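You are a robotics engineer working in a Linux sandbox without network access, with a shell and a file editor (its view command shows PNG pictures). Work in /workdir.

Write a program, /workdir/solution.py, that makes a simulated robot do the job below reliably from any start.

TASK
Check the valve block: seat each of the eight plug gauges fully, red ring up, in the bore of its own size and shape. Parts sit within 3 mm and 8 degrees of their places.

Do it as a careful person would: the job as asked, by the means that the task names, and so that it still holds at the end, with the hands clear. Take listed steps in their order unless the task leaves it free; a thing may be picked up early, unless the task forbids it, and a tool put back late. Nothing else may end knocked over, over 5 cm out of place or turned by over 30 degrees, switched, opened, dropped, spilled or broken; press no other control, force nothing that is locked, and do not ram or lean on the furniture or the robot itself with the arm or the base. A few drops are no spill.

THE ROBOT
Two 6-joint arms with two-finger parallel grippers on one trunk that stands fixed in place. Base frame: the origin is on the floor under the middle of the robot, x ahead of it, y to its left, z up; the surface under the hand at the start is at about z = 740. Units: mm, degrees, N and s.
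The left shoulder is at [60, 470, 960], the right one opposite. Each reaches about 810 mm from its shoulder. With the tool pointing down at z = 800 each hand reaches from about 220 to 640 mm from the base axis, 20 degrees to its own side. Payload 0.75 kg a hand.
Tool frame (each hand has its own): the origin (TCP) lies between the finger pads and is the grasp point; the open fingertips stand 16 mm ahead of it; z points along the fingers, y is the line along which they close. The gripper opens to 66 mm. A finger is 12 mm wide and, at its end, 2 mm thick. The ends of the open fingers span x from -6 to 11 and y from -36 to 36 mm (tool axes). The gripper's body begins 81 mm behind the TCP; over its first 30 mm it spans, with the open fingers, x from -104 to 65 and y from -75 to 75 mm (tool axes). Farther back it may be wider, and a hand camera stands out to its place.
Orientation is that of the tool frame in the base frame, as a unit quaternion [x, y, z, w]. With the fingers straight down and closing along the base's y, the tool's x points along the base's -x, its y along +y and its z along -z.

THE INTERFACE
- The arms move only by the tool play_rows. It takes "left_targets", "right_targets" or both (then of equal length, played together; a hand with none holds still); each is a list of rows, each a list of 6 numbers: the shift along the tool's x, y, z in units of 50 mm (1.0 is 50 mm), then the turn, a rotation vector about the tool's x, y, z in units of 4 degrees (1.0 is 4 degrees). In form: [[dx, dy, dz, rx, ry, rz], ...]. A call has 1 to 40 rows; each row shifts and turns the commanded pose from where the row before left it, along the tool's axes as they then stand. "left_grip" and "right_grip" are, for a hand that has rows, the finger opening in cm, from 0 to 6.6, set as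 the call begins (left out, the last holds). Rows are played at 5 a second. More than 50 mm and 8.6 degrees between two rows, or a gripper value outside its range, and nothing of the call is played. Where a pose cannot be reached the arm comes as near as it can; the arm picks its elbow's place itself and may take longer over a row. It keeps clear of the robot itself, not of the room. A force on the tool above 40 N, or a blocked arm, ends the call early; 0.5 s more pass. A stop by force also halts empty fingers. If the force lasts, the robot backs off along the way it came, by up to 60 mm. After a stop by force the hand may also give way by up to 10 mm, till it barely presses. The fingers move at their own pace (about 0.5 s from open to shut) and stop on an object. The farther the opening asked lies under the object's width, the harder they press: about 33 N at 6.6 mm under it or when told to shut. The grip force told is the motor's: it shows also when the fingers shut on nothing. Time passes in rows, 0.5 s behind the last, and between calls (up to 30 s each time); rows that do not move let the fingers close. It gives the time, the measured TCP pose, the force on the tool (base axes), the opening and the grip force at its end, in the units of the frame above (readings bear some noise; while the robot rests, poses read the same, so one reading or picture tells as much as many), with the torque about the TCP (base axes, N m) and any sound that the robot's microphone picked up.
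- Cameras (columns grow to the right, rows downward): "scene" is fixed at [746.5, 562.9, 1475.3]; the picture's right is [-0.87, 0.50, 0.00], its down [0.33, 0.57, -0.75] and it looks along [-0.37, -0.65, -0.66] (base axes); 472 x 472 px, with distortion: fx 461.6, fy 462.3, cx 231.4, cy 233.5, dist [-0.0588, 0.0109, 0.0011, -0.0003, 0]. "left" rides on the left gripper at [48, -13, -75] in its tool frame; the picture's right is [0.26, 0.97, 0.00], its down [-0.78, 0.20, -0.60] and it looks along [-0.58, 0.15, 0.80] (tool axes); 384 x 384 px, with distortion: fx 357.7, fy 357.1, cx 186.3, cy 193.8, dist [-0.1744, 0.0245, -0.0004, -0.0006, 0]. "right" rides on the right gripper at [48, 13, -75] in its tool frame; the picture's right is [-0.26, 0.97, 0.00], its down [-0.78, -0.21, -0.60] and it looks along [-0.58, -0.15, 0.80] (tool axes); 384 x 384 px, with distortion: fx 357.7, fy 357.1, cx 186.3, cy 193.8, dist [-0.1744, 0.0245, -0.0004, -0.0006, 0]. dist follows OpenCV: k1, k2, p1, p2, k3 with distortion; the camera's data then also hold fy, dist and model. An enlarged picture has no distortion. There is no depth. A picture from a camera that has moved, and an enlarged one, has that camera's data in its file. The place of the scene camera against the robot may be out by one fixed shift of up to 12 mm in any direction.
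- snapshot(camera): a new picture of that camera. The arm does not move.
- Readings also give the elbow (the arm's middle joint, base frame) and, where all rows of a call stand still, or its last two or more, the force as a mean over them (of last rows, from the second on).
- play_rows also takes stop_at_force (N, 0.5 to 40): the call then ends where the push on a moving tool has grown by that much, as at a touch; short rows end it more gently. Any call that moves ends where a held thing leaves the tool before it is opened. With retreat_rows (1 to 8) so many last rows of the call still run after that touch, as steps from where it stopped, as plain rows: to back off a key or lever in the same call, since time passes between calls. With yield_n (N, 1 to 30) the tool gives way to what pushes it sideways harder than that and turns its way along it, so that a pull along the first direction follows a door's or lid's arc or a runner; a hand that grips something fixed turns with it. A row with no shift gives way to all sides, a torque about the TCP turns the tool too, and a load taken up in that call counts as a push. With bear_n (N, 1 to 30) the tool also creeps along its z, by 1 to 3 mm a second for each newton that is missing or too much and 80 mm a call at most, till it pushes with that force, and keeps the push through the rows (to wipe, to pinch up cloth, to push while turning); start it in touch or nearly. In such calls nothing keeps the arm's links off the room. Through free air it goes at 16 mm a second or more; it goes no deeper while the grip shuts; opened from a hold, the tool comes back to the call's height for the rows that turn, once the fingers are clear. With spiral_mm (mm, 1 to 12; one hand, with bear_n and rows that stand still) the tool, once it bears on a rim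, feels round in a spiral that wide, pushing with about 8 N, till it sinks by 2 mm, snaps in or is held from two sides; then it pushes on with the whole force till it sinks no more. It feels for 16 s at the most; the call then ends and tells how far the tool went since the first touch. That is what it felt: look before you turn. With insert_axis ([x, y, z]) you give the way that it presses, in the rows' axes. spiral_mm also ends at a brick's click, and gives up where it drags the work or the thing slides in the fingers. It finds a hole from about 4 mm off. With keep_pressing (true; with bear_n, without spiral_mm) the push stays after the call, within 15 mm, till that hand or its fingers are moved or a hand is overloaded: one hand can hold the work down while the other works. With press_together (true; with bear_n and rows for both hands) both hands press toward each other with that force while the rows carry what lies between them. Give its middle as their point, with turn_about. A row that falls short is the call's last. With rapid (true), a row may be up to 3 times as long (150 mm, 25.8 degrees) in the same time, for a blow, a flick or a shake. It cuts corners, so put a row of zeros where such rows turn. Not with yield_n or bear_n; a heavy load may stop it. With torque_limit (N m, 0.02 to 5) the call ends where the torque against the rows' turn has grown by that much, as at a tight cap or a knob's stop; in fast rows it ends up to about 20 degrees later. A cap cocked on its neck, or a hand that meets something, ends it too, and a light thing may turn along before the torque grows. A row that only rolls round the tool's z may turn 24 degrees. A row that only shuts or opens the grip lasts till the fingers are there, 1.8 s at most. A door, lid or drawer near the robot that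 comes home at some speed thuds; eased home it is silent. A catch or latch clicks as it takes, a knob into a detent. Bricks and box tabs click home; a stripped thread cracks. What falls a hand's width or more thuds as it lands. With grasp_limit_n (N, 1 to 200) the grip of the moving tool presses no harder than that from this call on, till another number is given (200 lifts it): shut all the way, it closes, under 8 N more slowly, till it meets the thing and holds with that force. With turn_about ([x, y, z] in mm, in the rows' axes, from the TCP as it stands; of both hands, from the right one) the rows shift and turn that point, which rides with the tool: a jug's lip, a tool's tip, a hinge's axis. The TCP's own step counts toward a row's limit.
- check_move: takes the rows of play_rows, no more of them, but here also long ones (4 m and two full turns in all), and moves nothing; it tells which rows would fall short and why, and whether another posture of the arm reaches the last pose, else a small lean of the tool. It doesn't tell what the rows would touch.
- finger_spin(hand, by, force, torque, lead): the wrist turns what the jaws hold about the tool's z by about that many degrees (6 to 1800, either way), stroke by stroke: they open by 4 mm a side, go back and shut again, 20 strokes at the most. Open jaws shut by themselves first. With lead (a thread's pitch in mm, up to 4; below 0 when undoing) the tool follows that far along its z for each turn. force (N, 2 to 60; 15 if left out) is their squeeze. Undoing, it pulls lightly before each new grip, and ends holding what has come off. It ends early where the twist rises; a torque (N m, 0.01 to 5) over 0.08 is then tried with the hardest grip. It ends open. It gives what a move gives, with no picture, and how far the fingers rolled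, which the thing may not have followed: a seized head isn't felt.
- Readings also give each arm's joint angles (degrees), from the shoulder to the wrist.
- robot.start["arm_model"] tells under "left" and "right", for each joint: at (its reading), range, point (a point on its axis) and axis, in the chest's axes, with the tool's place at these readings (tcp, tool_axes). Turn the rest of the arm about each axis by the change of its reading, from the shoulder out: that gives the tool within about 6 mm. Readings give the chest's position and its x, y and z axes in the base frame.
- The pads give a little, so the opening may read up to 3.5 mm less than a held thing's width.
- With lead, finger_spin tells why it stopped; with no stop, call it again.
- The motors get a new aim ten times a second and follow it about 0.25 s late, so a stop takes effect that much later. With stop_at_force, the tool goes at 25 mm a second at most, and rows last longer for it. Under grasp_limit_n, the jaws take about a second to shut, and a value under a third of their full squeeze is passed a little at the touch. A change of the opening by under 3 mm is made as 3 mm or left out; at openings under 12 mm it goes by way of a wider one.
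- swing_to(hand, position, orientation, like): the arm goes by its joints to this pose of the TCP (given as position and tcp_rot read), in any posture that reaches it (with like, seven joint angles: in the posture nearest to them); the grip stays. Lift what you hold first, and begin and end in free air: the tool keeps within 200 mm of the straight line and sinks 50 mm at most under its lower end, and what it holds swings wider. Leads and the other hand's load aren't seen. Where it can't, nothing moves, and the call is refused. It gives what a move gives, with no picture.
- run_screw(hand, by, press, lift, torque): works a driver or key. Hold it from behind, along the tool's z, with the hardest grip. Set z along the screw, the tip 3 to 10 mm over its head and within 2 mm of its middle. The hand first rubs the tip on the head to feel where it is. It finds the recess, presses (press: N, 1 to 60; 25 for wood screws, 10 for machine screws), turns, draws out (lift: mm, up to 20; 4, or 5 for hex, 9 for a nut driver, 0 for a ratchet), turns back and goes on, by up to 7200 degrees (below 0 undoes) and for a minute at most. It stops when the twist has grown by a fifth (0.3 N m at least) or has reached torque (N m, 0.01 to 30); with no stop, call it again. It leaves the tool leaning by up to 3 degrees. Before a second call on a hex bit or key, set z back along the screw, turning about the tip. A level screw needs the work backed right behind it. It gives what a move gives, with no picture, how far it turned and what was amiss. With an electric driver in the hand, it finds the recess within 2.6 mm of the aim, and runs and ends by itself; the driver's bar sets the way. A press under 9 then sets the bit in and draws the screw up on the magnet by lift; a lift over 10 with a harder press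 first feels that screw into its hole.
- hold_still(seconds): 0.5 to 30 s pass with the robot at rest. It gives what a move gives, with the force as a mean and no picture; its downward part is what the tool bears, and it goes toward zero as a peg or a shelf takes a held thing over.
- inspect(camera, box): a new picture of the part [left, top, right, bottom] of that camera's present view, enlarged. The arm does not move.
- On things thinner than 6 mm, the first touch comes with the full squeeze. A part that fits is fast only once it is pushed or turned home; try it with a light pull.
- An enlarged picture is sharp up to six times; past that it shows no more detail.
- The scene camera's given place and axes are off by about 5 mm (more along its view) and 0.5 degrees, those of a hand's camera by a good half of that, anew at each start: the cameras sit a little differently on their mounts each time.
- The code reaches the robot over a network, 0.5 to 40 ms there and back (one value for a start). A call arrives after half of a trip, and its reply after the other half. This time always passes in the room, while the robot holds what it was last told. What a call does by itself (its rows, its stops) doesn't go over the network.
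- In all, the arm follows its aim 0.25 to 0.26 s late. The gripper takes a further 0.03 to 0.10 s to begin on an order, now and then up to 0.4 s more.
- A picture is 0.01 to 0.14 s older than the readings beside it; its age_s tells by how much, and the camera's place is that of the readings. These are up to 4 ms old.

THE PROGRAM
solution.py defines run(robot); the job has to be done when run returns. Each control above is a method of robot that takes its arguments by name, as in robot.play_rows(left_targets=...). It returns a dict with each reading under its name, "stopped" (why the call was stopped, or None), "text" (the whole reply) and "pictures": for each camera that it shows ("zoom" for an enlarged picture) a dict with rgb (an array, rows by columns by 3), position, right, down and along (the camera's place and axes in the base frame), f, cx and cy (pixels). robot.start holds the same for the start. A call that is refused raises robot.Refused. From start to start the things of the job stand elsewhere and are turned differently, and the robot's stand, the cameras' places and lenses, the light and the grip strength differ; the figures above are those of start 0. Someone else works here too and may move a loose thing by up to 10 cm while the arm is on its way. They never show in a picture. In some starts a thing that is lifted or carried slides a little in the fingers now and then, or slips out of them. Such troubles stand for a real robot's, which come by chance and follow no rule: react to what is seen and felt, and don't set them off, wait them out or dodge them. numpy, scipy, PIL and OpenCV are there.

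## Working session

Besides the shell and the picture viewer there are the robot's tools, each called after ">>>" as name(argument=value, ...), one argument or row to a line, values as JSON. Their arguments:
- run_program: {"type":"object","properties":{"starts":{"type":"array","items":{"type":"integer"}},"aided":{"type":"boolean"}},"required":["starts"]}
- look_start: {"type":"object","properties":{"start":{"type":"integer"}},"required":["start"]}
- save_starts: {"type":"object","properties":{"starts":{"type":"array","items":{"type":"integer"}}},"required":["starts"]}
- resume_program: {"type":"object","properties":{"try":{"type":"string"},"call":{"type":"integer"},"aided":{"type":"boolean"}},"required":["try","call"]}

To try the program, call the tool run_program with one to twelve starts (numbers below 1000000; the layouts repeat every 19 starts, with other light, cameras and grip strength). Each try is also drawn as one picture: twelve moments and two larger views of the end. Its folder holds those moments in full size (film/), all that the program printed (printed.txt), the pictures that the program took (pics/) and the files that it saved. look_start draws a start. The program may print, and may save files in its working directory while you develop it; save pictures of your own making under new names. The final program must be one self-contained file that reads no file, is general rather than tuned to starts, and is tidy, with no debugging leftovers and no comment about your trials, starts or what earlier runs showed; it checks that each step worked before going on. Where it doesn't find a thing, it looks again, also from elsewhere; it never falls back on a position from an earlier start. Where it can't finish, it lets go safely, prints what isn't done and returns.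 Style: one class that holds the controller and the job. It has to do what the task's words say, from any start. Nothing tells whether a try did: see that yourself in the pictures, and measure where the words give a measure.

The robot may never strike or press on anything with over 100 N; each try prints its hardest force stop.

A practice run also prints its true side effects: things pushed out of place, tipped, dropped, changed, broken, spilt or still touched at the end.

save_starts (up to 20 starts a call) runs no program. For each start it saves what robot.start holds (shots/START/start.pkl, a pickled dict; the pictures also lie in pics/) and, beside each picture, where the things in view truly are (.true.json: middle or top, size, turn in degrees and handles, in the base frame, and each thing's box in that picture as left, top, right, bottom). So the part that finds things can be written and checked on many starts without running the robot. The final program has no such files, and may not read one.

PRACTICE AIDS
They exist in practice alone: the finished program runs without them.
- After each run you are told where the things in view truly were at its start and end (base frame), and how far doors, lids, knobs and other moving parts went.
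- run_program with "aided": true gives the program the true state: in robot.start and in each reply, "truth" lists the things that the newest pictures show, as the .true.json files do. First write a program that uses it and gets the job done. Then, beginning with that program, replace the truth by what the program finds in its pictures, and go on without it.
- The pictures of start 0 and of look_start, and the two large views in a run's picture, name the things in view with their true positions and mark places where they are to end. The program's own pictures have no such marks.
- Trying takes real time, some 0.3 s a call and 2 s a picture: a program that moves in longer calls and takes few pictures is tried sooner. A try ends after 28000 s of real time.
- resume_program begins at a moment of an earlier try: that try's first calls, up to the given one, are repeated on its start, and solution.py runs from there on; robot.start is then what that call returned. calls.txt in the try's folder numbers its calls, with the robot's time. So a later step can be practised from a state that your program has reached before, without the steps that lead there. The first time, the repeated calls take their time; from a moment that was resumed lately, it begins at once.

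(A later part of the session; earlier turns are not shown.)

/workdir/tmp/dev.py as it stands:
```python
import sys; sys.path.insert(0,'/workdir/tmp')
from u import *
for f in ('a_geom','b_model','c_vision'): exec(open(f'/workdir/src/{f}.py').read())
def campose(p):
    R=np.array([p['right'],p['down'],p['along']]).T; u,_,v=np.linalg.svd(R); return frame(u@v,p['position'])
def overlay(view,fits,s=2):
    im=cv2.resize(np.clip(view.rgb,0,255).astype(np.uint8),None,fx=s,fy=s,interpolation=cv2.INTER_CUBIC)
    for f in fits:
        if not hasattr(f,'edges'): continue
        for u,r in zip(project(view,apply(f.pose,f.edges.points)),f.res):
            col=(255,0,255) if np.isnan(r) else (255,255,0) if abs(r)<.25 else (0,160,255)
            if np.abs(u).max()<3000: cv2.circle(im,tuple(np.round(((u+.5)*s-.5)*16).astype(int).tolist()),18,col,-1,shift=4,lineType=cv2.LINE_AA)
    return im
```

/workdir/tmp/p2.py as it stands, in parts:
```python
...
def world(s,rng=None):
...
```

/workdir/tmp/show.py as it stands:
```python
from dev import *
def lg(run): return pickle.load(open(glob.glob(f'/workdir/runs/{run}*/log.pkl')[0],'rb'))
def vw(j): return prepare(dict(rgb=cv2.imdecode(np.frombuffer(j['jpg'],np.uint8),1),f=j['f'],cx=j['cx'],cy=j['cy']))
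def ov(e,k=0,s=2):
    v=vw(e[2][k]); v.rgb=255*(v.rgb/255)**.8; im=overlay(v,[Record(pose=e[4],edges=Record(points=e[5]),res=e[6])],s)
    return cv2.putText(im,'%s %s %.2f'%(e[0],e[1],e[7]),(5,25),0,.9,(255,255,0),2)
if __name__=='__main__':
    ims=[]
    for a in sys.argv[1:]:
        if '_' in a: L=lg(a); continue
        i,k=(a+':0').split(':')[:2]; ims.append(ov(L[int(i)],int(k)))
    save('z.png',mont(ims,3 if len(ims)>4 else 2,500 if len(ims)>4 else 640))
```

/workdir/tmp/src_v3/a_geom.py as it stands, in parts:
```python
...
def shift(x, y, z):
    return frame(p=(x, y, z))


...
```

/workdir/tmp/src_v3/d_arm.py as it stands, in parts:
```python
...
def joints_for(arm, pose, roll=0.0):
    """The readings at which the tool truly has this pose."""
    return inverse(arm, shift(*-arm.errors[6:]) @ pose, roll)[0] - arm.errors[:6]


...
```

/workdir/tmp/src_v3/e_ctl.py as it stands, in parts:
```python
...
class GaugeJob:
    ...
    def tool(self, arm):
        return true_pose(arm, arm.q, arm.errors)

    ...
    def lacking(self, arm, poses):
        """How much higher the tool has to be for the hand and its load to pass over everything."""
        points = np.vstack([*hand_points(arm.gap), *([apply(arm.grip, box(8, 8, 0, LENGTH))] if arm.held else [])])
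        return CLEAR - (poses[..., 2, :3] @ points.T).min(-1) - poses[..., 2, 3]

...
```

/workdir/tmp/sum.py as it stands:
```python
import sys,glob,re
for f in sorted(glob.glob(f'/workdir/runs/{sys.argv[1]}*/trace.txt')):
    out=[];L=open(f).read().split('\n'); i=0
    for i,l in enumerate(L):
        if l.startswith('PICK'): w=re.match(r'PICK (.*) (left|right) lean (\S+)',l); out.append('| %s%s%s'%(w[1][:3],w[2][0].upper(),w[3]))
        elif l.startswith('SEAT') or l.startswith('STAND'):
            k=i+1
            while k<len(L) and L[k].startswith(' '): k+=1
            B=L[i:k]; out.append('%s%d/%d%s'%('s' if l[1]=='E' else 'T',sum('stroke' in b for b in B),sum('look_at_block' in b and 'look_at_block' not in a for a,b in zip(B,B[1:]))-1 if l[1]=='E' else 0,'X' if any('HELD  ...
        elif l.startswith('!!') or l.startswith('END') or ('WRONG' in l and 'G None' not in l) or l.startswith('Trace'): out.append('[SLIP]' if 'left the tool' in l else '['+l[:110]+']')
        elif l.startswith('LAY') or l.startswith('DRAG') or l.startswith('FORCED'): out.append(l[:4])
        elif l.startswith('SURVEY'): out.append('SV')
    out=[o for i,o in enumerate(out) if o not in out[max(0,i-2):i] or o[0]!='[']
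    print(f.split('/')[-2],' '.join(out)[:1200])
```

>>> run_program(
  starts=[38,39,40,41,42,43,44,45],
  aided=true,
)

```text
start 38: the program ran to its end; ended at 715 s after 745 calls; force stops 0; side effects: none; picture: runs/036_start38/film.png
truly, at the start (base frame, mm): square plug gauge middle [481.0, 199.0, 781.0], turned 107.0 degrees; small round plug gauge middle [662.0, -86.0, 781.0], turned -6.0 degrees; triangle plug gauge middle [362.0, -108.0, 781.0], turned -114.0 degrees; large round plug gauge middle [350.0, 11.0, 781.0], turned 89.0 degrees; medium round plug gauge middle [346.0, -159.0, 781.0], turned 128.0 degrees; flat plug gauge middle [398.0, -161.0, 781.0], turned 172.0 degrees; hexagon plug gauge middle [396.0, -34.0, 781.0], turned -2.0 degrees; half round plug gauge middle [713.0, -187.0, 781.0], turned -45.0 degrees; gauge holder middle [508.0, 93.0, 748.0], turned -90.0 degrees; valve block middle [498.0, -62.0, 753.0], turned -90.0 degrees; gauge holder middle [508.0, -217.0, 748.0], turned -90.0 degrees; brown mailer right inner wall middle [440.0, 320.0, 741.0], turned to 0.0 degrees (shut 90.0, open 0.0); brown mailer right wall top middle [440.0, 347.0, 741.0], turned to 0.0 degrees (shut 90.0, open 0.0); brown mailer right front ear middle [364.0, 380.0, 741.0], turned to -0.0 degrees (shut 90.0, open 0.0); brown mailer right outer wall middle [440.0, 375.0, 741.0], turned to -0.0 degrees (shut 90.0, open 0.0); gauge block case middle [603.0, 278.0, 752.0], turned -4.0 degrees
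truly, at the end (base frame, mm): square plug gauge middle [521.0, -131.0, 789.0], turned 30.0 degrees; small round plug gauge middle [475.0, -85.0, 789.0], turned -7.0 degrees; triangle plug gauge middle [521.0, 7.0, 789.0], turned -50.0 degrees; large round plug gauge middle [475.0, 7.0, 789.0], turned 99.0 degrees; medium round plug gauge middle [521.0, -85.0, 789.0], turned 121.0 degrees; flat plug gauge middle [475.0, -39.0, 789.0], turned -35.0 degrees; hexagon plug gauge middle [475.0, -131.0, 789.0], turned -11.0 degrees; half round plug gauge middle [521.0, -39.0, 789.0], turned 55.0 degrees; brown mailer left front ear middle [364.0, 596.0, 741.0], turned to -0.0 degrees (shut 90.0, open 0.0); brown mailer front wall middle [363.0, 488.0, 741.0], turned to 0.0 degrees (shut 90.0, open 0.0); brown mailer left outer wall middle [440.0, 601.0, 741.0], turned to -0.0 degrees (shut 90.0, open 0.0); brown mailer left wall top middle [440.0, 629.0, 741.0], turned to 0.0 degrees (shut 90.0, open 0.0); brown mailer left inner wall middle [440.0, 656.0, 741.0], turned to 0.0 degrees (shut 90.0, open 0.0); brown mailer middle [440.0, 488.0, 741.0], turned -90.0 degrees; brown mailer right front ear middle [364.0, 380.0, 741.0], turned to -0.0 degrees (shut 90.0, open 0.0); brown mailer left back ear middle [516.0, 596.0, 741.0], turned to 0.0 degrees (shut 90.0, open 0.0)
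truly, parts that move: brown mailer right inner wall turns from 90 (shut) to 0 (open) degrees: 0 at the start, 0 to 0 on the way, 0 at the end; brown mailer right wall top turns from 90 (shut) to 0 (open) degrees: 0 at the start, 0 to 0 on the way, 0 at the end; brown mailer right front ear turns from 90 (shut) to 0 (open) degrees: -0 at the start, -0 to -0 on the way, -0 at the end; brown mailer right outer wall turns from 90 (shut) to 0 (open) degrees: -0 at the start, -0 to -0 on the way, -0 at the end; brown mailer left front ear turns from 90 (shut) to 0 (open) degrees: -0 at the start, -0 to -0 on the way, -0 at the end; brown mailer front wall turns from 90 (shut) to 0 (open) degrees: 0 at the start, 0 to 0 on the way, 0 at the end; brown mailer left outer wall turns from 90 (shut) to 0 (open) degrees: -0 at the start, -0 to -0 on the way, -0 at the end; brown mailer left wall top turns from 90 (shut) to 0 (open) degrees: 0 at the start, 0 to 0 on the way, 0 at the end
Looking again: the gauge has left the fingers
Looking again: the block isn't where it was
Looking again: the gauge has left the fingers
Looking again: the gauge has left the fingers
All eight gauges are seated.
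END t=714 c=745 pictures 309 cpu 84

start 39: the program ran to its end; ended at 621 s after 652 calls; force stops 0; side effects: none; picture: runs/036_start39/film.png
truly, at the start (base frame, mm): square plug gauge middle [324.0, 149.0, 781.0], turned 176.0 degrees; small round plug gauge middle [363.0, -57.0, 781.0], turned -34.0 degrees; triangle plug gauge middle [522.0, 135.0, 781.0], turned -133.0 degrees; large round plug gauge middle [308.0, -77.0, 781.0], turned 4.0 degrees; medium round plug gauge middle [325.0, -230.0, 781.0], turned -98.0 degrees; flat plug gauge middle [632.0, -201.0, 781.0], turned -19.0 degrees; hexagon plug gauge middle [588.0, -128.0, 781.0], turned -162.0 degrees; half round plug gauge middle [323.0, -134.0, 781.0], turned 18.0 degrees; gauge holder middle [458.0, 43.0, 748.0], turned -90.0 degrees; brown mailer right inner wall middle [390.0, 270.0, 741.0], turned to 0.0 degrees (shut 90.0, open 0.0); brown mailer right wall top middle [390.0, 297.0, 741.0], turned to 0.0 degrees (shut 90.0, open 0.0); brown mailer right front ear middle [314.0, 330.0, 741.0], turned to -0.0 degrees (shut 90.0, open 0.0); brown mailer right outer wall middle [390.0, 325.0, 741.0], turned to -0.0 degrees (shut 90.0, open 0.0); valve block middle [448.0, -112.0, 753.0], turned -90.0 degrees; gauge block case middle [553.0, 228.0, 752.0], turned -4.0 degrees; brown mailer right back ear middle [466.0, 330.0, 741.0], turned to 0.0 degrees (shut 90.0, open 0.0)
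truly, at the end (base frame, mm): square plug gauge middle [471.0, -181.0, 789.0], turned -150.0 degrees; small round plug gauge middle [425.0, -135.0, 789.0], turned 36.0 degrees; triangle plug gauge middle [471.0, -43.0, 789.0], turned -170.0 degrees; large round plug gauge middle [425.0, -43.0, 789.0], turned 3.0 degrees; medium round plug gauge middle [471.0, -135.0, 789.0], turned 9.0 degrees; flat plug gauge middle [425.0, -89.0, 789.0], turned -35.0 degrees; hexagon plug gauge middle [425.0, -181.0, 789.0], turned -130.0 degrees; half round plug gauge middle [471.0, -89.0, 789.0], turned 55.0 degrees; brown mailer left front ear middle [314.0, 546.0, 741.0], turned to -0.0 degrees (shut 90.0, open 0.0); brown mailer left outer wall middle [390.0, 551.0, 741.0], turned to -0.0 degrees (shut 90.0, open 0.0); brown mailer left wall top middle [390.0, 579.0, 741.0], turned to 0.0 degrees (shut 90.0, open 0.0); brown mailer left inner wall middle [390.0, 606.0, 741.0], turned to 0.0 degrees (shut 90.0, open 0.0); brown mailer front wall middle [313.0, 438.0, 741.0], turned to 0.0 degrees (shut 90.0, open 0.0); brown mailer middle [390.0, 438.0, 741.0], turned -90.0 degrees; brown mailer left back ear middle [466.0, 546.0, 741.0], turned to 0.0 degrees (shut 90.0, open 0.0); brown mailer back wall middle [467.0, 438.0, 741.0], turned to -0.0 degrees (shut 90.0, open 0.0)
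truly, parts that move: brown mailer right inner wall turns from 90 (shut) to 0 (open) degrees: 0 at the start, 0 to 0 on the way, 0 at the end; brown mailer right wall top turns from 90 (shut) to 0 (open) degrees: 0 at the start, 0 to 0 on the way, 0 at the end; brown mailer right front ear turns from 90 (shut) to 0 (open) degrees: -0 at the start, -0 to -0 on the way, -0 at the end; brown mailer right outer wall turns from 90 (shut) to 0 (open) degrees: -0 at the start, -0 to -0 on the way, -0 at the end; brown mailer right back ear turns from 90 (shut) to 0 (open) degrees: 0 at the start, 0 to 0 on the way, 0 at the end; brown mailer left front ear turns from 90 (shut) to 0 (open) degrees: -0 at the start, -0 to -0 on the way, -0 at the end; brown mailer left outer wall turns from 90 (shut) to 0 (open) degrees: -0 at the start, -0 to -0 on the way, -0 at the end; brown mailer left wall top turns from 90 (shut) to 0 (open) degrees: 0 at the start, 0 to 0 on the way, 0 at the end
Looking again: the gauge has left the fingers
Looking again: the gauge has left the fingers
Looking again: the gauge has left the fingers
Looking again: the left arm was stopped: stopped in row 5 (left hand): the held thing left the tool; the commanded pose is now the measured one
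Looking again: the gauge has left the fingers
Looking again: the left arm doesn't get where it should
All eight gauges are seated.
END t=620 c=652 pictures 303 cpu 60

start 40: the program ran to its end; ended at 613 s after 630 calls; force stops 0; side effects: none; picture: runs/036_start40/film.png
truly, at the start (base frame, mm): square plug gauge middle [359.0, 18.0, 781.0], turned 136.0 degrees; small round plug gauge middle [433.0, 222.0, 781.0], turned -54.0 degrees; triangle plug gauge middle [314.0, 104.0, 781.0], turned 8.0 degrees; large round plug gauge middle [347.0, -78.0, 781.0], turned 60.0 degrees; medium round plug gauge middle [599.0, -217.0, 781.0], turned -86.0 degrees; flat plug gauge middle [292.0, 11.0, 781.0], turned 73.0 degrees; hexagon plug gauge middle [598.0, -57.0, 781.0], turned 22.0 degrees; half round plug gauge middle [558.0, 13.0, 781.0], turned -43.0 degrees; gauge holder middle [458.0, -167.0, 748.0], turned -90.0 degrees; gauge holder middle [458.0, 143.0, 748.0], turned -90.0 degrees; valve block middle [448.0, -12.0, 753.0], turned -90.0 degrees; brown mailer right inner wall middle [390.0, 370.0, 741.0], turned to 0.0 degrees (shut 90.0, open 0.0); brown mailer right wall top middle [390.0, 397.0, 741.0], turned to 0.0 degrees (shut 90.0, open 0.0); gauge block case middle [553.0, 328.0, 752.0], turned -4.0 degrees; brown mailer right outer wall middle [390.0, 425.0, 741.0], turned to -0.0 degrees (shut 90.0, open 0.0); brown mailer right front ear middle [314.0, 430.0, 741.0], turned to -0.0 degrees (shut 90.0, open 0.0)
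truly, at the end (base frame, mm): square plug gauge middle [471.0, -81.0, 789.0], turned 120.0 degrees; small round plug gauge middle [425.0, -35.0, 789.0], turned 64.0 degrees; triangle plug gauge middle [471.0, 57.0, 789.0], turned 70.0 degrees; large round plug gauge middle [425.0, 57.0, 789.0], turned 74.0 degrees; medium round plug gauge middle [708.0, -31.0, 752.0], turned -145.0 degrees; flat plug gauge middle [425.0, 11.0, 789.0], turned 145.0 degrees; hexagon plug gauge middle [425.0, -81.0, 789.0], turned 50.0 degrees; half round plug gauge middle [471.0, 11.0, 789.0], turned 55.0 degrees; brown mailer front wall middle [313.0, 538.0, 741.0], turned to 0.0 degrees (shut 90.0, open 0.0); brown mailer middle [390.0, 538.0, 741.0], turned -90.0 degrees; brown mailer left front ear middle [314.0, 646.0, 741.0], turned to -0.0 degrees (shut 90.0, open 0.0); brown mailer right front ear middle [314.0, 430.0, 741.0], turned to -0.0 degrees (shut 90.0, open 0.0); brown mailer left outer wall middle [390.0, 651.0, 741.0], turned to -0.0 degrees (shut 90.0, open 0.0); brown mailer right outer wall middle [390.0, 425.0, 741.0], turned to -0.0 degrees (shut 90.0, open 0.0); brown mailer back wall middle [467.0, 538.0, 741.0], turned to -0.0 degrees (shut 90.0, open 0.0); brown mailer right wall top middle [390.0, 397.0, 741.0], turned to 0.0 degrees (shut 90.0, open 0.0)
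truly, parts that move: brown mailer right inner wall turns from 90 (shut) to 0 (open) degrees: 0 at the start, 0 to 0 on the way, 0 at the end; brown mailer right wall top turns from 90 (shut) to 0 (open) degrees: 0 at the start, 0 to 0 on the way, 0 at the end; brown mailer right outer wall turns from 90 (shut) to 0 (open) degrees: -0 at the start, -0 to -0 on the way, -0 at the end; brown mailer right front ear turns from 90 (shut) to 0 (open) degrees: -0 at the start, -0 to -0 on the way, -0 at the end; brown mailer front wall turns from 90 (shut) to 0 (open) degrees: 0 at the start, 0 to 0 on the way, 0 at the end; brown mailer left front ear turns from 90 (shut) to 0 (open) degrees: -0 at the start, -0 to -0 on the way, -0 at the end; brown mailer left outer wall turns from 90 (shut) to 0 (open) degrees: -0 at the start, -0 to -0 on the way, -0 at the end; brown mailer back wall turns from 90 (shut) to 0 (open) degrees: -0 at the start, -0 to -0 on the way, -0 at the end
Looking again: a gauge isn't where it was
Looking again: the gauge has left the fingers
Looking again: the gauge has left the fingers
Looking again: the gauge has left the fingers
Not seated: medium round
END t=612 c=630 pictures 290 cpu 79

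start 41: the program ran to its end; ended at 1000 s after 915 calls; force stops 0; side effects: none; picture: runs/036_start41/film.png
truly, at the start (base frame, mm): square plug gauge middle [488.0, 127.0, 781.0], turned -151.0 degrees; small round plug gauge middle [649.0, -124.0, 781.0], turned -15.0 degrees; triangle plug gauge middle [301.0, -97.0, 781.0], turned -109.0 degrees; large round plug gauge middle [562.0, -164.0, 781.0], turned 12.0 degrees; medium round plug gauge middle [328.0, -327.0, 781.0], turned -97.0 degrees; flat plug gauge middle [502.0, -81.0, 781.0], turned -65.0 degrees; hexagon plug gauge middle [491.0, -335.0, 781.0], turned 52.0 degrees; half round plug gauge middle [511.0, -200.0, 781.0], turned -137.0 degrees; gauge holder middle [408.0, 43.0, 748.0], turned -90.0 degrees; valve block middle [398.0, -112.0, 753.0], turned -90.0 degrees; gauge holder middle [408.0, -267.0, 748.0], turned -90.0 degrees; gauge block case middle [503.0, 228.0, 752.0], turned -4.0 degrees; brown mailer right inner wall middle [340.0, 270.0, 741.0], turned to 0.0 degrees (shut 90.0, open 0.0); brown mailer right wall top middle [340.0, 297.0, 741.0], turned to 0.0 degrees (shut 90.0, open 0.0); brown mailer right outer wall middle [340.0, 325.0, 741.0], turned to -0.0 degrees (shut 90.0, open 0.0); brown mailer right back ear middle [416.0, 330.0, 741.0], turned to 0.0 degrees (shut 90.0, open 0.0)
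truly, at the end (base frame, mm): square plug gauge middle [421.0, -181.0, 789.0], turned 120.0 degrees; small round plug gauge middle [375.0, -135.0, 789.0], turned -105.0 degrees; triangle plug gauge middle [421.0, -43.0, 789.0], turned 70.0 degrees; large round plug gauge middle [375.0, -43.0, 789.0], turned 29.0 degrees; medium round plug gauge middle [421.0, -135.0, 789.0], turned -101.0 degrees; flat plug gauge middle [375.0, -89.0, 789.0], turned -35.0 degrees; hexagon plug gauge middle [375.0, -181.0, 789.0], turned -10.0 degrees; half round plug gauge middle [421.0, -89.0, 789.0], turned 55.0 degrees; brown mailer left outer wall middle [340.0, 551.0, 741.0], turned to -0.0 degrees (shut 90.0, open 0.0); brown mailer left wall top middle [340.0, 579.0, 741.0], turned to 0.0 degrees (shut 90.0, open 0.0); brown mailer left inner wall middle [340.0, 606.0, 741.0], turned to 0.0 degrees (shut 90.0, open 0.0); brown mailer left front ear middle [264.0, 546.0, 741.0], turned to -0.0 degrees (shut 90.0, open 0.0); brown mailer left back ear middle [416.0, 546.0, 741.0], turned to 0.0 degrees (shut 90.0, open 0.0); brown mailer middle [340.0, 438.0, 741.0], turned -90.0 degrees; brown mailer front wall middle [263.0, 438.0, 741.0], turned to 0.0 degrees (shut 90.0, open 0.0); brown mailer back wall middle [417.0, 438.0, 741.0], turned to -0.0 degrees (shut 90.0, open 0.0)
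truly, parts that move: brown mailer right inner wall turns from 90 (shut) to 0 (open) degrees: 0 at the start, 0 to 0 on the way, 0 at the end; brown mailer right wall top turns from 90 (shut) to 0 (open) degrees: 0 at the start, 0 to 0 on the way, 0 at the end; brown mailer right outer wall turns from 90 (shut) to 0 (open) degrees: -0 at the start, -0 to -0 on the way, -0 at the end; brown mailer right back ear turns from 90 (shut) to 0 (open) degrees: 0 at the start, 0 to 0 on the way, 0 at the end; brown mailer left front ear turns from 90 (shut) to 0 (open) degrees: -0 at the start, -0 to -0 on the way, -0 at the end; brown mailer left outer wall turns from 90 (shut) to 0 (open) degrees: -0 at the start, -0 to -0 on the way, -0 at the end; brown mailer left inner wall turns from 90 (shut) to 0 (open) degrees: 0 at the start, 0 to 0 on the way, 0 at the end; brown mailer left back ear turns from 90 (shut) to 0 (open) degrees: 0 at the start, 0 to 0 on the way, 0 at the end
Looking again: the gauge has left the fingers
Looking again: a gauge isn't where it was
Looking again: the gauge has left the fingers
Looking again: a gauge isn't where it was
Looking again: the gauge has left the fingers
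All eight gauges are seated.
END t=999 c=915 pictures 428 cpu 214

start 42: the program ran to its end; ended at 629 s after 728 calls; force stops 0; side effects: none; picture: runs/036_start42/film.png
truly, at the start (base frame, mm): square plug gauge middle [357.0, 287.0, 781.0], turned -26.0 degrees; small round plug gauge middle [419.0, 268.0, 781.0], turned -18.0 degrees; triangle plug gauge middle [523.0, 55.0, 781.0], turned 15.0 degrees; large round plug gauge middle [292.0, 270.0, 781.0], turned -113.0 degrees; medium round plug gauge middle [339.0, -183.0, 781.0], turned 39.0 degrees; flat plug gauge middle [238.0, -29.0, 781.0], turned -138.0 degrees; hexagon plug gauge middle [524.0, -50.0, 781.0], turned -12.0 degrees; half round plug gauge middle [597.0, 91.0, 781.0], turned 102.0 degrees; gauge holder middle [408.0, 193.0, 748.0], turned -90.0 degrees; valve block middle [398.0, 38.0, 753.0], turned -90.0 degrees; gauge holder middle [408.0, -117.0, 748.0], turned -90.0 degrees; brown mailer right inner wall middle [340.0, 420.0, 741.0], turned to 0.0 degrees (shut 90.0, open 0.0); gauge block case middle [503.0, 378.0, 752.0], turned -4.0 degrees; brown mailer right wall top middle [340.0, 447.0, 741.0], turned to 0.0 degrees (shut 90.0, open 0.0)
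truly, at the end (base frame, mm): square plug gauge middle [421.0, -31.0, 789.0], turned 30.0 degrees; small round plug gauge middle [375.0, 15.0, 789.0], turned -20.0 degrees; triangle plug gauge middle [421.0, 107.0, 789.0], turned -49.0 degrees; large round plug gauge middle [375.0, 107.0, 789.0], turned -118.0 degrees; medium round plug gauge middle [421.0, 15.0, 789.0], turned 50.0 degrees; flat plug gauge middle [375.0, 61.0, 789.0], turned -35.0 degrees; hexagon plug gauge middle [375.0, -31.0, 789.0], turned -11.0 degrees; half round plug gauge middle [421.0, 61.0, 789.0], turned 55.0 degrees; brown mailer middle [340.0, 588.0, 741.0], turned -90.0 degrees; brown mailer front wall middle [263.0, 588.0, 741.0], turned to 0.0 degrees (shut 90.0, open 0.0); brown mailer right outer wall middle [340.0, 475.0, 741.0], turned to -0.0 degrees (shut 90.0, open 0.0); brown mailer right front ear middle [264.0, 480.0, 741.0], turned to -0.0 degrees (shut 90.0, open 0.0); brown mailer back wall middle [417.0, 588.0, 741.0], turned to -0.0 degrees (shut 90.0, open 0.0); brown mailer right wall top middle [340.0, 447.0, 741.0], turned to 0.0 degrees (shut 90.0, open 0.0); brown mailer right back ear middle [416.0, 480.0, 741.0], turned to 0.0 degrees (shut 90.0, open 0.0); brown mailer right inner wall middle [340.0, 420.0, 741.0], turned to 0.0 degrees (shut 90.0, open 0.0)
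truly, parts that move: brown mailer right inner wall turns from 90 (shut) to 0 (open) degrees: 0 at the start, 0 to 0 on the way, 0 at the end; brown mailer right wall top turns from 90 (shut) to 0 (open) degrees: 0 at the start, 0 to 0 on the way, 0 at the end; brown mailer front wall turns from 90 (shut) to 0 (open) degrees: 0 at the start, 0 to 0 on the way, 0 at the end; brown mailer right front ear turns from 90 (shut) to 0 (open) degrees: -0 at the start, -0 to -0 on the way, -0 at the end; brown mailer right outer wall turns from 90 (shut) to 0 (open) degrees: -0 at the start, -0 to -0 on the way, -0 at the end; brown mailer back wall turns from 90 (shut) to 0 (open) degrees: -0 at the start, -0 to -0 on the way, -0 at the end; brown mailer left front ear turns from 90 (shut) to 0 (open) degrees: -0 at the start, -0 to -0 on the way, -0 at the end; brown mailer left outer wall turns from 90 (shut) to 0 (open) degrees: -0 at the start, -0 to -0 on the way, -0 at the end
Looking again: the gauge has left the fingers
Looking again: the gauge has left the fingers
Looking again: the gauge has left the fingers
All eight gauges are seated.
END t=628 c=728 pictures 326 cpu 73

start 43: the program ran to its end; ended at 1811 s after 1981 calls; force stops 0; side effects: none; picture: runs/036_start43/film.png
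truly, at the start (base frame, mm): square plug gauge middle [570.0, 81.0, 781.0], turned 32.0 degrees; small round plug gauge middle [311.0, -100.0, 781.0], turned -91.0 degrees; triangle plug gauge middle [319.0, 67.0, 781.0], turned -86.0 degrees; large round plug gauge middle [657.0, 10.0, 781.0], turned 13.0 degrees; medium round plug gauge middle [280.0, -141.0, 781.0], turned -168.0 degrees; flat plug gauge middle [628.0, -270.0, 781.0], turned -53.0 degrees; hexagon plug gauge middle [472.0, -377.0, 781.0], turned -11.0 degrees; half round plug gauge middle [557.0, -172.0, 781.0], turned -146.0 degrees; gauge holder middle [458.0, -317.0, 748.0], turned -90.0 degrees; valve block middle [448.0, -162.0, 753.0], turned -90.0 degrees; gauge holder middle [458.0, -7.0, 748.0], turned -90.0 degrees; brown mailer right inner wall middle [390.0, 220.0, 741.0], turned to 0.0 degrees (shut 90.0, open 0.0); brown mailer right wall top middle [390.0, 247.0, 741.0], turned to 0.0 degrees (shut 90.0, open 0.0); brown mailer right front ear middle [314.0, 280.0, 741.0], turned to -0.0 degrees (shut 90.0, open 0.0); brown mailer right outer wall middle [390.0, 275.0, 741.0], turned to -0.0 degrees (shut 90.0, open 0.0); gauge block case middle [553.0, 178.0, 752.0], turned -4.0 degrees
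truly, at the end (base frame, mm): square plug gauge middle [471.0, -231.0, 789.0], turned 120.0 degrees; small round plug gauge middle [425.0, -185.0, 789.0], turned -102.0 degrees; triangle plug gauge middle [471.0, -93.0, 789.0], turned -170.0 degrees; large round plug gauge middle [425.0, -93.0, 789.0], turned 153.0 degrees; medium round plug gauge middle [471.0, -185.0, 789.0], turned -93.0 degrees; flat plug gauge middle [425.0, -139.0, 789.0], turned -35.0 degrees; hexagon plug gauge middle [425.0, -231.0, 789.0], turned 50.0 degrees; half round plug gauge middle [684.0, 70.0, 751.0], turned -54.0 degrees; brown mailer left front ear middle [314.0, 496.0, 741.0], turned to -0.0 degrees (shut 90.0, open 0.0); brown mailer left inner wall middle [390.0, 556.0, 741.0], turned to 0.0 degrees (shut 90.0, open 0.0); brown mailer left wall top middle [390.0, 529.0, 741.0], turned to 0.0 degrees (shut 90.0, open 0.0); brown mailer left outer wall middle [390.0, 501.0, 741.0], turned to -0.0 degrees (shut 90.0, open 0.0); brown mailer front wall middle [313.0, 388.0, 741.0], turned to 0.0 degrees (shut 90.0, open 0.0); brown mailer left back ear middle [466.0, 496.0, 741.0], turned to 0.0 degrees (shut 90.0, open 0.0); brown mailer middle [390.0, 388.0, 741.0], turned -90.0 degrees; brown mailer back wall middle [467.0, 388.0, 741.0], turned to -0.0 degrees (shut 90.0, open 0.0)
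truly, parts that move: brown mailer right inner wall turns from 90 (shut) to 0 (open) degrees: 0 at the start, 0 to 0 on the way, 0 at the end; brown mailer right wall top turns from 90 (shut) to 0 (open) degrees: 0 at the start, 0 to 0 on the way, 0 at the end; brown mailer right front ear turns from 90 (shut) to 0 (open) degrees: -0 at the start, -0 to -0 on the way, -0 at the end; brown mailer right outer wall turns from 90 (shut) to 0 (open) degrees: -0 at the start, -0 to -0 on the way, -0 at the end; brown mailer left front ear turns from 90 (shut) to 0 (open) degrees: -0 at the start, -0 to -0 on the way, -0 at the end; brown mailer left inner wall turns from 90 (shut) to 0 (open) degrees: 0 at the start, 0 to 0 on the way, 0 at the end; brown mailer left wall top turns from 90 (shut) to 0 (open) degrees: 0 at the start, 0 to 0 on the way, 0 at the end; brown mailer left outer wall turns from 90 (shut) to 0 (open) degrees: -0 at the start, -0 to -0 on the way, -0 at the end
Looking again: the gauge has left the fingers
Looking again: the right arm doesn't get where it should
Looking again: the right arm doesn't get where it should
Looking again: the right arm doesn't get where it should
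Looking again: the right arm doesn't get where it should
Looking again: the right arm doesn't get where it should
Looking again: the right arm doesn't get where it should
Looking again: the right arm doesn't get where it should
Looking again: the right arm doesn't get where it should
Looking again: the right arm doesn't get where it should
Looking again: the right arm doesn't get where it should
Looking again: the right arm doesn't get where it should
Looking again: the right arm doesn't get where it should
Looking again: the right arm doesn't get where it should
Looking again: the right arm doesn't get where it should
Looking again: the right arm doesn't get where it should
Looking again: the right arm doesn't get where it should
Looking again: the right arm doesn't get where it should
Looking again: the right arm doesn't get where it should
Looking again: the right arm doesn't get where it should
Looking again: the right arm was stopped: stopped (right hand): the held thing left the tool; the commanded pose is now the measured one
Looking again: the gauge has left the fingers
Looking again: the gauge has left the fingers
Looking again: the right arm was stopped: stopped in row 5 (right hand): the held thing left the tool; the commanded pose is now the measured one
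Looking again: the gauge has left the fingers
Looking again: the right arm was stopped: stopped in row 5 (right hand): the held thing left the tool; the commanded pose is now the measured one
Looking again: the gauge has left the fingers
Looking again: the right arm was stopped: stopped in row 5 (right hand): the held thing left the tool; the commanded pose is now the measured one
Looking again: the gauge has left the fingers
Looking again: the gauge has left the fingers
Looking again: the left arm was stopped: stopped in row 5 (left hand): the held thing left the tool; the commanded pose is now the measured one
Looking again: the gauge has left the fingers
Looking again: the left arm doesn't get where it should
Looking again: a gauge isn't where it was
Looking again: the left arm doesn't get where it should
Looking again: the left arm doesn't get where it should
Looking again: the left arm doesn't get where it should
Not seated: half round
END t=1808 c=1981 pictures 826 cpu 316

start 44: the program ran to its end; ended at 702 s after 848 calls; force stops 0; side effects: none; picture: runs/036_start44/film.png
truly, at the start (base frame, mm): square plug gauge middle [345.0, 117.0, 781.0], turned 77.0 degrees; small round plug gauge middle [584.0, 16.0, 781.0], turned -7.0 degrees; triangle plug gauge middle [388.0, 166.0, 781.0], turned 116.0 degrees; large round plug gauge middle [365.0, 60.0, 781.0], turned -157.0 degrees; medium round plug gauge middle [393.0, 5.0, 781.0], turned 92.0 degrees; flat plug gauge middle [701.0, -222.0, 781.0], turned 105.0 degrees; hexagon plug gauge middle [541.0, -280.0, 781.0], turned 58.0 degrees; half round plug gauge middle [643.0, -84.0, 781.0], turned 115.0 degrees; gauge holder middle [508.0, 93.0, 748.0], turned -90.0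 degrees; brown mailer right inner wall middle [440.0, 320.0, 741.0], turned to 0.0 degrees (shut 90.0, open 0.0); brown mailer right wall top middle [440.0, 347.0, 741.0], turned to 0.0 degrees (shut 90.0, open 0.0); brown mailer right front ear middle [364.0, 381.0, 741.0], turned to -0.0 degrees (shut 90.0, open 0.0); brown mailer right outer wall middle [440.0, 375.0, 741.0], turned to -0.0 degrees (shut 90.0, open 0.0); gauge block case middle [603.0, 278.0, 752.0], turned -4.0 degrees; brown mailer right back ear middle [516.0, 381.0, 741.0], turned to 0.0 degrees (shut 90.0, open 0.0); valve block middle [498.0, -62.0, 753.0], turned -90.0 degrees
truly, at the end (base frame, mm): square plug gauge middle [521.0, -131.0, 789.0], turned 30.0 degrees; small round plug gauge middle [475.0, -85.0, 789.0], turned -19.0 degrees; triangle plug gauge middle [521.0, 7.0, 789.0], turned -170.0 degrees; large round plug gauge middle [475.0, 7.0, 789.0], turned -151.0 degrees; medium round plug gauge middle [521.0, -85.0, 789.0], turned 81.0 degrees; flat plug gauge middle [475.0, -39.0, 789.0], turned 145.0 degrees; hexagon plug gauge middle [475.0, -131.0, 789.0], turned 110.0 degrees; half round plug gauge middle [521.0, -39.0, 789.0], turned 55.0 degrees; brown mailer front wall middle [363.0, 488.0, 741.0], turned to 0.0 degrees (shut 90.0, open 0.0); brown mailer middle [440.0, 488.0, 741.0], turned -90.0 degrees; brown mailer right front ear middle [364.0, 381.0, 741.0], turned to -0.0 degrees (shut 90.0, open 0.0); brown mailer back wall middle [517.0, 488.0, 741.0], turned to -0.0 degrees (shut 90.0, open 0.0); brown mailer right outer wall middle [440.0, 375.0, 741.0], turned to -0.0 degrees (shut 90.0, open 0.0); brown mailer right wall top middle [440.0, 347.0,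 741.0], turned to 0.0 degrees (shut 90.0, open 0.0); brown mailer right back ear middle [516.0, 381.0, 741.0], turned to 0.0 degrees (shut 90.0, open 0.0); brown mailer right inner wall middle [440.0, 320.0, 741.0], turned to 0.0 degrees (shut 90.0, open 0.0)
truly, parts that move: brown mailer right inner wall turns from 90 (shut) to 0 (open) degrees: 0 at the start, 0 to 0 on the way, 0 at the end; brown mailer right wall top turns from 90 (shut) to 0 (open) degrees: 0 at the start, 0 to 0 on the way, 0 at the end; brown mailer right front ear turns from 90 (shut) to 0 (open) degrees: -0 at the start, -0 to -0 on the way, -0 at the end; brown mailer right outer wall turns from 90 (shut) to 0 (open) degrees: -0 at the start, -0 to -0 on the way, -0 at the end; brown mailer right back ear turns from 90 (shut) to 0 (open) degrees: 0 at the start, 0 to 0 on the way, 0 at the end; brown mailer front wall turns from 90 (shut) to 0 (open) degrees: 0 at the start, 0 to 0 on the way, 0 at the end; brown mailer back wall turns from 90 (shut) to 0 (open) degrees: -0 at the start, -0 to -0 on the way, -0 at the end; brown mailer lid turns from 90 (shut) to 0 (open) degrees: -0 at the start, -0 to -0 on the way, -0 at the end
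Looking again: the gauge has left the fingers
Looking again: the gauge has left the fingers
Looking again: the gauge has left the fingers
All eight gauges are seated.
END t=701 c=848 pictures 354 cpu 64

start 45: the program ran to its end; ended at 868 s after 846 calls; force stops 0; side effects: none; picture: runs/036_start45/film.png
truly, at the start (base frame, mm): square plug gauge middle [474.0, 140.0, 781.0], turned 128.0 degrees; small round plug gauge middle [671.0, -17.0, 781.0], turned -18.0 degrees; triangle plug gauge middle [686.0, -180.0, 781.0], turned 45.0 degrees; large round plug gauge middle [373.0, 133.0, 781.0], turned 7.0 degrees; medium round plug gauge middle [586.0, -199.0, 781.0], turned 58.0 degrees; flat plug gauge middle [363.0, -42.0, 781.0], turned -120.0 degrees; hexagon plug gauge middle [352.0, -228.0, 781.0], turned 92.0 degrees; half round plug gauge middle [361.0, -160.0, 781.0], turned 123.0 degrees; gauge holder middle [508.0, 43.0, 748.0], turned -90.0 degrees; brown mailer right inner wall middle [440.0, 270.0, 741.0], turned to 0.0 degrees (shut 90.0, open 0.0); gauge holder middle [508.0, -267.0, 748.0], turned -90.0 degrees; brown mailer right wall top middle [440.0, 297.0, 741.0], turned to 0.0 degrees (shut 90.0, open 0.0); valve block middle [498.0, -112.0, 753.0], turned -90.0 degrees; brown mailer right front ear middle [364.0, 331.0, 741.0], turned to -0.0 degrees (shut 90.0, open 0.0); brown mailer right outer wall middle [440.0, 325.0, 741.0], turned to -0.0 degrees (shut 90.0, open 0.0); gauge block case middle [603.0, 228.0, 752.0], turned -4.0 degrees
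truly, at the end (base frame, mm): square plug gauge middle [521.0, -181.0, 789.0], turned 30.0 degrees; small round plug gauge middle [475.0, -135.0, 789.0], turned -4.0 degrees; triangle plug gauge middle [521.0, -43.0, 789.0], turned -171.0 degrees; large round plug gauge middle [475.0, -43.0, 789.0], turned -124.0 degrees; medium round plug gauge middle [521.0, -135.0, 789.0], turned 69.0 degrees; flat plug gauge middle [475.0, -89.0, 789.0], turned 145.0 degrees; hexagon plug gauge middle [475.0, -181.0, 789.0], turned -70.0 degrees; half round plug gauge middle [521.0, -89.0, 789.0], turned 55.0 degrees; brown mailer front wall middle [363.0, 438.0, 742.0], turned to 0.0 degrees (shut 90.0, open 0.0); brown mailer middle [440.0, 438.0, 742.0], turned -90.0 degrees; brown mailer right front ear middle [364.0, 331.0, 742.0], turned to -0.0 degrees (shut 90.0, open 0.0); brown mailer back wall middle [517.0, 438.0, 742.0], turned to -0.0 degrees (shut 90.0, open 0.0); brown mailer right outer wall middle [440.0, 325.0, 742.0], turned to 0.1 degrees (shut 90.0, open 0.0); brown mailer left lid wing middle [594.0, 533.0, 742.0], turned to -0.0 degrees (shut 90.0, open 0.0); brown mailer right wall top middle [440.0, 297.0, 742.0], turned to -0.1 degrees (shut 90.0, open 0.0); brown mailer right back ear middle [516.0, 331.0, 742.0], turned to -0.0 degrees (shut 90.0, open 0.0)
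truly, parts that move: brown mailer right inner wall turns from 90 (shut) to 0 (open) degrees: 0 at the start, -0.1 to 0 on the way, -0.1 at the end; brown mailer right wall top turns from 90 (shut) to 0 (open) degrees: 0 at the start, -0.1 to 0 on the way, -0.1 at the end; brown mailer right front ear turns from 90 (shut) to 0 (open) degrees: -0 at the start, -0 to -0 on the way, -0 at the end; brown mailer right outer wall turns from 90 (shut) to 0 (open) degrees: -0 at the start, -0 to 0.1 on the way, 0.1 at the end; brown mailer front wall turns from 90 (shut) to 0 (open) degrees: 0 at the start, 0 to 0 on the way, 0 at the end; brown mailer back wall turns from 90 (shut) to 0 (open) degrees: -0 at the start, -0 to -0 on the way, -0 at the end; brown mailer left lid wing turns from 90 (shut) to 0 (open) degrees: 0 at the start, 0 to 0 on the way, -0 at the end; brown mailer lid turns from 90 (shut) to 0 (open) degrees: -0 at the start, -0 to -0 on the way, 0 at the end
Looking again: the gauge has left the fingers
Looking again: the gauge has left the fingers
Looking again: the gauge has left the fingers
Looking again: the left arm doesn't get where it should
All eight gauges are seated.
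END t=868 c=846 pictures 365 cpu 150
```

```bash
cd /workdir/tmp; sed -i 's/\[:1200\]/[:2500]/' sum.py; python3 sum.py 036 | sed 's/\[!! pick the gauge has left the fingers\]//g; s/!! play the \(left\|right\) arm doesn.t get where it should/ASTRAY/g'; grep -h -B3 "doesn't get where" ../runs/036_start39/trace.txt ../runs/036_start45/trace.txt | cut -c1-200
```

```text
036_start38 SV | triR30 FORC SV | triR30 s5/1 | halR52 T2/0 | halR25 s1/1 [!! look_at_block the block isn't where it was] SV s2/1 | medR20 FORC SV | medR20 s2/1 | smaR52 FORC SV | smaR52 T2/0 | smaR20 s4/2 | squL25 T2/0 | squR20 s2/1 | hexR15 s2/1 | flaR20 s5/1 | larL25 s5/2 SV [END t=714 c=745 pictures 309 cpu 84]
036_start39 SV | triL30 s3/1 | halR15 s3/1 | flaR25 FORC SV | flaR25 s5/2 | smaR0 FORC SV | smaR0 s2/1 | medR0 FORC SV | NonR-105 LAY  SV | NonL65 [SLIP] [!! play the gauge has left the fingers] SV [ASTRAY] SV | NonL65 T2/0 SV | medR0 s2/1 | larR20 s3/1 | squR30 s4/1 | hexR25 s2/1 SV [END t=620 c=652 pictures 303 cpu 60]
036_start40 SV [  G half round [584.9 -10.3 781. ] tilt 0 margin 0.69 truth WRONG hexagon [-10.6  31.4   0. ] yaw -5 tilt 0] | halR45 [!! look_at_gauge a gauge isn't where it was] SV | halL37 T2/0 | halL20 s6/2 | medR20 FORC SV | squR20 FORC SV | hexR30 s4/2 | triL15 FORC SV | triL15 s2/1 | squR15 s4/1 | smaL25 s2/1 | flaL20 s2/1 | larL25 s10/4 SV [END t=612 c=630 pictures 290 cpu 79]
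036_start41 SV | triR15 FORC SV | NonL65 [!! look_at_gauge a gauge isn't where it was] SV DRAG DRAG SV DRAG SV | NonL65 T2/0 SV | triL25 s3/1 | halR0 FORC SV | medR5 s2/1 | flaR20 s3/1 | NonR-75 [!! look_at_gauge a gauge isn't where it was] SV | hexR5 FORC SV | hexR5 s4/1 | larR20 s2/1 | squL15 T2/0 | smaR30 s3/1 | squR0 s3/1 DRAG SV | NonR-105 LAY  SV | NonL65 T2/0 SV | halL10 T2/0 | halR5 s2/1 SV [END t=999 c=915 pictures 428 cpu 214]
036_start42 SV | squL20 FORC SV | medR20 s4/1 | halL25 s3/1 | NonL58 T2/0 SV | smaL20 FORC SV | smaL15 s4/1 | NonL58 T2/0 SV | squL25 s4/1 | flaL10 s3/1 | triL20 FORC SV | triL20 s6/5 | larL15 s3/1 | hexR25 s3/2 SV [END t=628 c=728 pictures 326 cpu 73]
036_start43 SV | halR20 FORC SV | NonR120 LAY  [ASTRAY] SV LAY  [ASTRAY] SV LAY  [ASTRAY] SV LAY  [ASTRAY] SV LAY  [ASTRAY] SV LAY  [ASTRAY] SV LAY  [ASTRAY] SV LAY  [ASTRAY] SV LAY  [ASTRAY] SV LAY  [ASTRAY] SV LAY  [ASTRAY] SV LAY  [ASTRAY] SV LAY  [ASTRAY] SV LAY  [ASTRAY] SV LAY  [ASTRAY] SV LAY  [ASTRAY] SV LAY  [ASTRAY] SV LAY  [ASTRAY] SV LAY  [ASTRAY] SV LAY  [SLIP] [!! play the gauge has left the fingers] SV | triR20 s4/1 | flaR20 FORC SV | flaR20 [SLIP] [!! play the gauge has left the fingers] SV | flaR20 [SLIP] [!! play the gauge has left the fingers] SV | flaR20 [SLIP] [!! play the gauge has left the fingers] SV | flaR20 s2/1 | smaR5 s3/1 | medR5 s2/1 | hexR5 FORC SV | NonR65 T2/0 SV | hexR25 s5/2 | squL37 T0/0 [SLIP] [!! play the gauge has left the fingers] SV [ASTRAY] SV | NonR65 T2/0 SV | squR25 s3/1 | larL56 T2/0 [!! look_at_gauge a gauge isn't where it was] SV | larR15 s3/1 DRAG SV DRAG SV DRAG SV DRAG SV [ASTRAY] SV DRAG SV [ASTRAY] SV DRAG SV [ASTRAY] SV DRAG SV DRAG SV SV [END t=1808 c=1981 pictures 826 cpu 316]
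036_start44 SV | halR45 FORC SV | halR45 T2/0 | halR25 s2/1 | medR20 s2/1 | smaL45 FORC SV | smaL45 T2/0 | triL25 FORC SV | NonL65 T2/0 SV | triL25 s4/2 | squR25 s9/6 | smaR15 s2/1 | hexR10 s2/1 | larL25 s4/1 | flaR30 s9/6 SV [END t=701 c=848 pictures 354 cpu 64]
036_start45 SV | halR20 s4/2 | medR20 s2/1 | triR45 T2/0 | triR25 s2/1 | flaR15 FORC SV | flaR15 s3/1 | hexR0 s3/1 | larL25 FORC SV | NonL58 T2/0 SV | larR20 s4/1 | squL5 FORC SV | NonL105 | NonL105 [ASTRAY] SV DRAG SV | NonL105 LAY  SV | NonL58 T2/0 SV | squL20 T2/0 | squR10 s3/1 | smaR65 T2/0 | smaR20 s2/1 SV [END t=868 c=846 pictures 365 cpu 150]
!! play the left arm was stopped: stopped in row 5 (left hand): the held thing left the tool; the commanded pose is now the measured one
!! play the gauge has left the fingers
SURVEY t=373 c=374
!! play the left arm doesn't get where it should
--
PICK None left lean 105 az 21 [494.2 210.3 750.8] t=534 c=515
    #306 look_at_gauge None n128 s0.69 c0.69 [-0.6 -0.1 -0.4 -0.2  0.6  0. ]
    #307 look_at_gauge None n110 s0.77 c0.77 [ 0.4  0.4  0.1  0.2 -0.1 -0. ]
!! play the left arm doesn't get where it should
```

```bash
cd /workdir/runs; sed -n '370,384p' 036_start39/calls.txt | cut -c1-330; echo; grep -n -A8 "^PICK None right lean 120" 036_start43/trace.txt | cut -c1-200 | head -30; grep -n -m3 -A6 "^LAY" 036_start43/trace.txt | cut -c1-200
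```

```text
370 365.5 s inspect
371 367.3 s play_rows
372 369.3 s play_rows
373 371.1 s play_rows
374 372.8 s play_rows
375 374.3 s play_rows
376 375.1 s swing_to
377 376.1 s hold_still
378 380.3 s play_rows
379 380.3 s inspect
380 380.4 s inspect
381 380.5 s inspect
382 380.6 s inspect
383 380.6 s inspect
384 380.7 s inspect

115:PICK None right lean 120 az 9 [ 574.1 -196.5  752.6] t=58 c=66
116-    #89 look_at_gauge None n110 s0.75 c0.75 [ 1.8  1.3 -0.4  1.1 -2.3  0. ]
117-    #90 look_at_gauge None n95 s0.85 c0.85 [-2.4  0.5 -2.   0.2  0.5 -0. ]
118-    #91 look_at_gauge None n106 s0.57 c0.57 [ 0.9 -0.7  0.5 -0.3 -0.5 -0. ]
119-    play 80 5 push   gap 22.4
120-    #92 measure_grip None n86 s0.61 c0.61 [ 1.  -0.5  0.7 -0.1 -0.3  0. ]
121-    #93 measure_grip None n87 s0.62 c0.62 [ 1.4  0.   1.2 -0.2 -0.6 -0. ]
122-    #94 measure_grip None n87 s0.62 c0.62 [-0.3  0.1 -0.2  0.1  0.2 -0. ]
123-    #95 measure_grip None n87 s0.60 c0.60 [-9.9  0.9  2.6  0.9 11.2 -0. ]
131:LAY None t=87 c=83
132-!! play the right arm doesn't get where it should
133-    play 98 5 push   gap 22.1
134-SURVEY t=104 c=98
135-    #103 find_block block n831 s0.62 c0.00 [ 0.1 -0.1  0.2 -0.1  0.2  0. ]
136-    #104 add_gauge None n112 s0.74 c0.74 [ 0.1  0.1 -2.5 -0.6  0.2  0. ]
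137-    #105 rate_kinds hexagon n274 s0.37 c0.70 [-0.2  0.   0.1  0.1  0.2  0.9]
--
173:LAY None t=118 c=129
174-    play 142 35 free  OFF [-1.4  2.3 -4.3 -0.3  0.4 -0. ] q [ 68.9  70.1  41.2  37.  -94.7 -69.1] 
175-!! play the right arm doesn't get where it should
176-    play 146 5 push  OFF [-4.8 -1.   7.8  1.3 -0.4  0.9] q [  68.4   68.5   14.6   38.1 -104.1  -62.5] gap 22.1
177-SURVEY t=140 c=146
178-    #133 find_block block n831 s0.62 c0.00 [ 0.1 -0.1  0.2 -0.1  0.2  0. ]
179-    #134 add_gauge None n112 s0.73 c0.73 [ 0.  -0.4 -1.3 -0.5  0.2 -0. ]
--
216:LAY None t=154 c=177
217-    play 190 36 free  OFF [-1.4  2.3 -4.4 -0.5  0.5  0.3] q [ 69.1  69.4  42.7  36.1 -95.5 -68.8] 
218-!! play the right arm doesn't get where it should
219-    play 194 5 push   gap 22.1
220-SURVEY t=176 c=194
221-    #163 find_block block n831 s0.62 c0.00 [ 0.1 -0.2  0.2 -0.1  0.2  0. ]
222-    #164 add_gauge None n112 s0.75 c0.75 [ 0.2 -1.5 -1.5 -0.5  0.2  0. ]
```

```bash
cd /workdir/tmp; grep -B9 -A4 "doesn't get where" ../runs/036_start39/trace.txt | cut -c1-200; grep -B12 "doesn't get where" ../runs/036_start43/trace.txt | tail -62 | grep -v "#\|  G \|  block" | cut -c1-200; cat > q1.py <<'EOF'
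from p2 import *
from show import lg
np.set_printoptions(precision=1,suppress=True,linewidth=200)
j=world(1); print(j.arms[0].limits)
for run,i,side in [(a.split(':')[0],int(a.split(':')[1]),int(a.split(':')[2])) for a in sys.argv[1:]]:
    e=lg(run)[i][9][side]; arm=j.arms[side]; arm.q,arm.errors,arm.gap=e[4],e[5],44
    T=j.tool(arm); print(e[0],arm.q,T[:3,3],T[:3,2],'errors',arm.errors)
    for h in(40,80,120,160): print(h,joints_for(arm,shift(0,0,h)@T,arm.q[3]))
    print('lack',j.lacking(arm,T))
EOF
```

```text
  G hexagon [ 587.5 -125.   781. ] tilt 0 margin 0.70 truth ok [-0.1 -0.3  0. ] yaw 0 tilt 0
PICK None left lean 65 az 46 [362.9 161.  747.5] t=349 c=360
    #253 look_at_gauge None n151 s0.72 c0.72 [-2.6  0.2 -0.1  0.1  0.3 -0. ]
    #254 look_at_gauge None n133 s0.87 c0.87 [-2.   0.2 -0.5 -0.1 -0.2  0. ]
    #255 look_at_gauge None n132 s0.85 c0.85 [-0.3 -0.1 -0.   0.1  0.2 -0. ]
    play 371 5 push   gap 22.2
!! play the left arm was stopped: stopped in row 5 (left hand): the held thing left the tool; the commanded pose is now the measured one
!! play the gauge has left the fingers
SURVEY t=373 c=374
!! play the left arm doesn't get where it should
SURVEY t=376 c=377
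    #256 find_block block n648 s0.61 c0.55 [ 0.2  0.   0.3 -0.2 -0.2 -0. ]
    #257 sits triangle n259 s0.64 c0.81 [ 0.4  0.6  0.5  0.2 -0.3 -0.5]
    #258 sits half round n244 s0.70 c0.85 [-0.4 -0.2  0.4  0.1  0.5 -0.2]
LAY None t=718 c=930
!! play the right arm doesn't get where it should
--
    play 1493 5 push   gap 22.4
STAND square [ 344.  -106.9  740. ] t=1287 c=1495
!! play the left arm was stopped: stopped in row 5 (left hand): the held thing left the tool; the commanded pose is now the measured one
!! play the gauge has left the fingers
SURVEY t=1296 c=1500
!! play the left arm doesn't get where it should
--
DRAG left 105 t=1635 c=1820
    play 1822 22 free  OFF [ 7.9 -0.4  0.7  0.1  0.5  0.4] q [-37.1  44.9  68.2   4.8  21.7 -85.2] 
    play 1824 6 free  OFF [-6.6  1.2 -1.3 -0.4 -0.5 -0.8] q [-29.8  59.   40.3  -4.7  35.3 -72.3] 
    play 1835 14 push  OFF [ -3.9 -11.3  -8.7   1.2  -0.3  -0.3] q [-28.4  57.4  62.7 -32.9  17.3 -45.3] 
SURVEY t=1660 c=1835
!! play the left arm doesn't get where it should
--
DRAG left 105 t=1669 c=1850
    play 1852 21 free  OFF [ 4.5  3.6  1.8 -0.4  0.4  0.4] q [-35.7  39.8  78.5   3.9  16.1 -84.4] 
    play 1854 8 free  OFF [-5.6  1.  -1.7  0.1 -0.2 -0.3] q [-29.6  58.4  41.5  -7.5  33.7 -69.9] 
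    play 1862 1 stroke  OFF [ -2.  -10.5  -6.7   0.9  -0.4  -0.2] q [-27.7  70.6  34.1 -22.1  31.7 -57.8] 
    play 1865 17 push  OFF [ -6.4 -37.2 -24.3   3.4  -1.2   0.4] q [-28.3  55.5  61.9 -36.2  17.6 -42.5] 
SURVEY t=1694 c=1865
!! play the left arm doesn't get where it should
--
DRAG left 105 t=1703 c=1880
    play 1884 8 free  OFF [-3.3  4.9 -1.1 -0.  -0.1 -0.1] q [-29.7  58.   42.8  -7.9  32.9 -69.3] 
    play 1892 1 stroke  OFF [ -3.9 -12.3  -8.5   0.9  -0.6   0.4] q [-27.6  70.4  33.9 -21.8  32.1 -57.5] 
    play 1895 18 push  OFF [ -6.9 -42.4 -26.4   4.   -1.1   0.5] q [-28.3  55.3  61.5 -36.7  17.8 -42.2] 
SURVEY t=1729 c=1895
!! play the left arm doesn't get where it should
```

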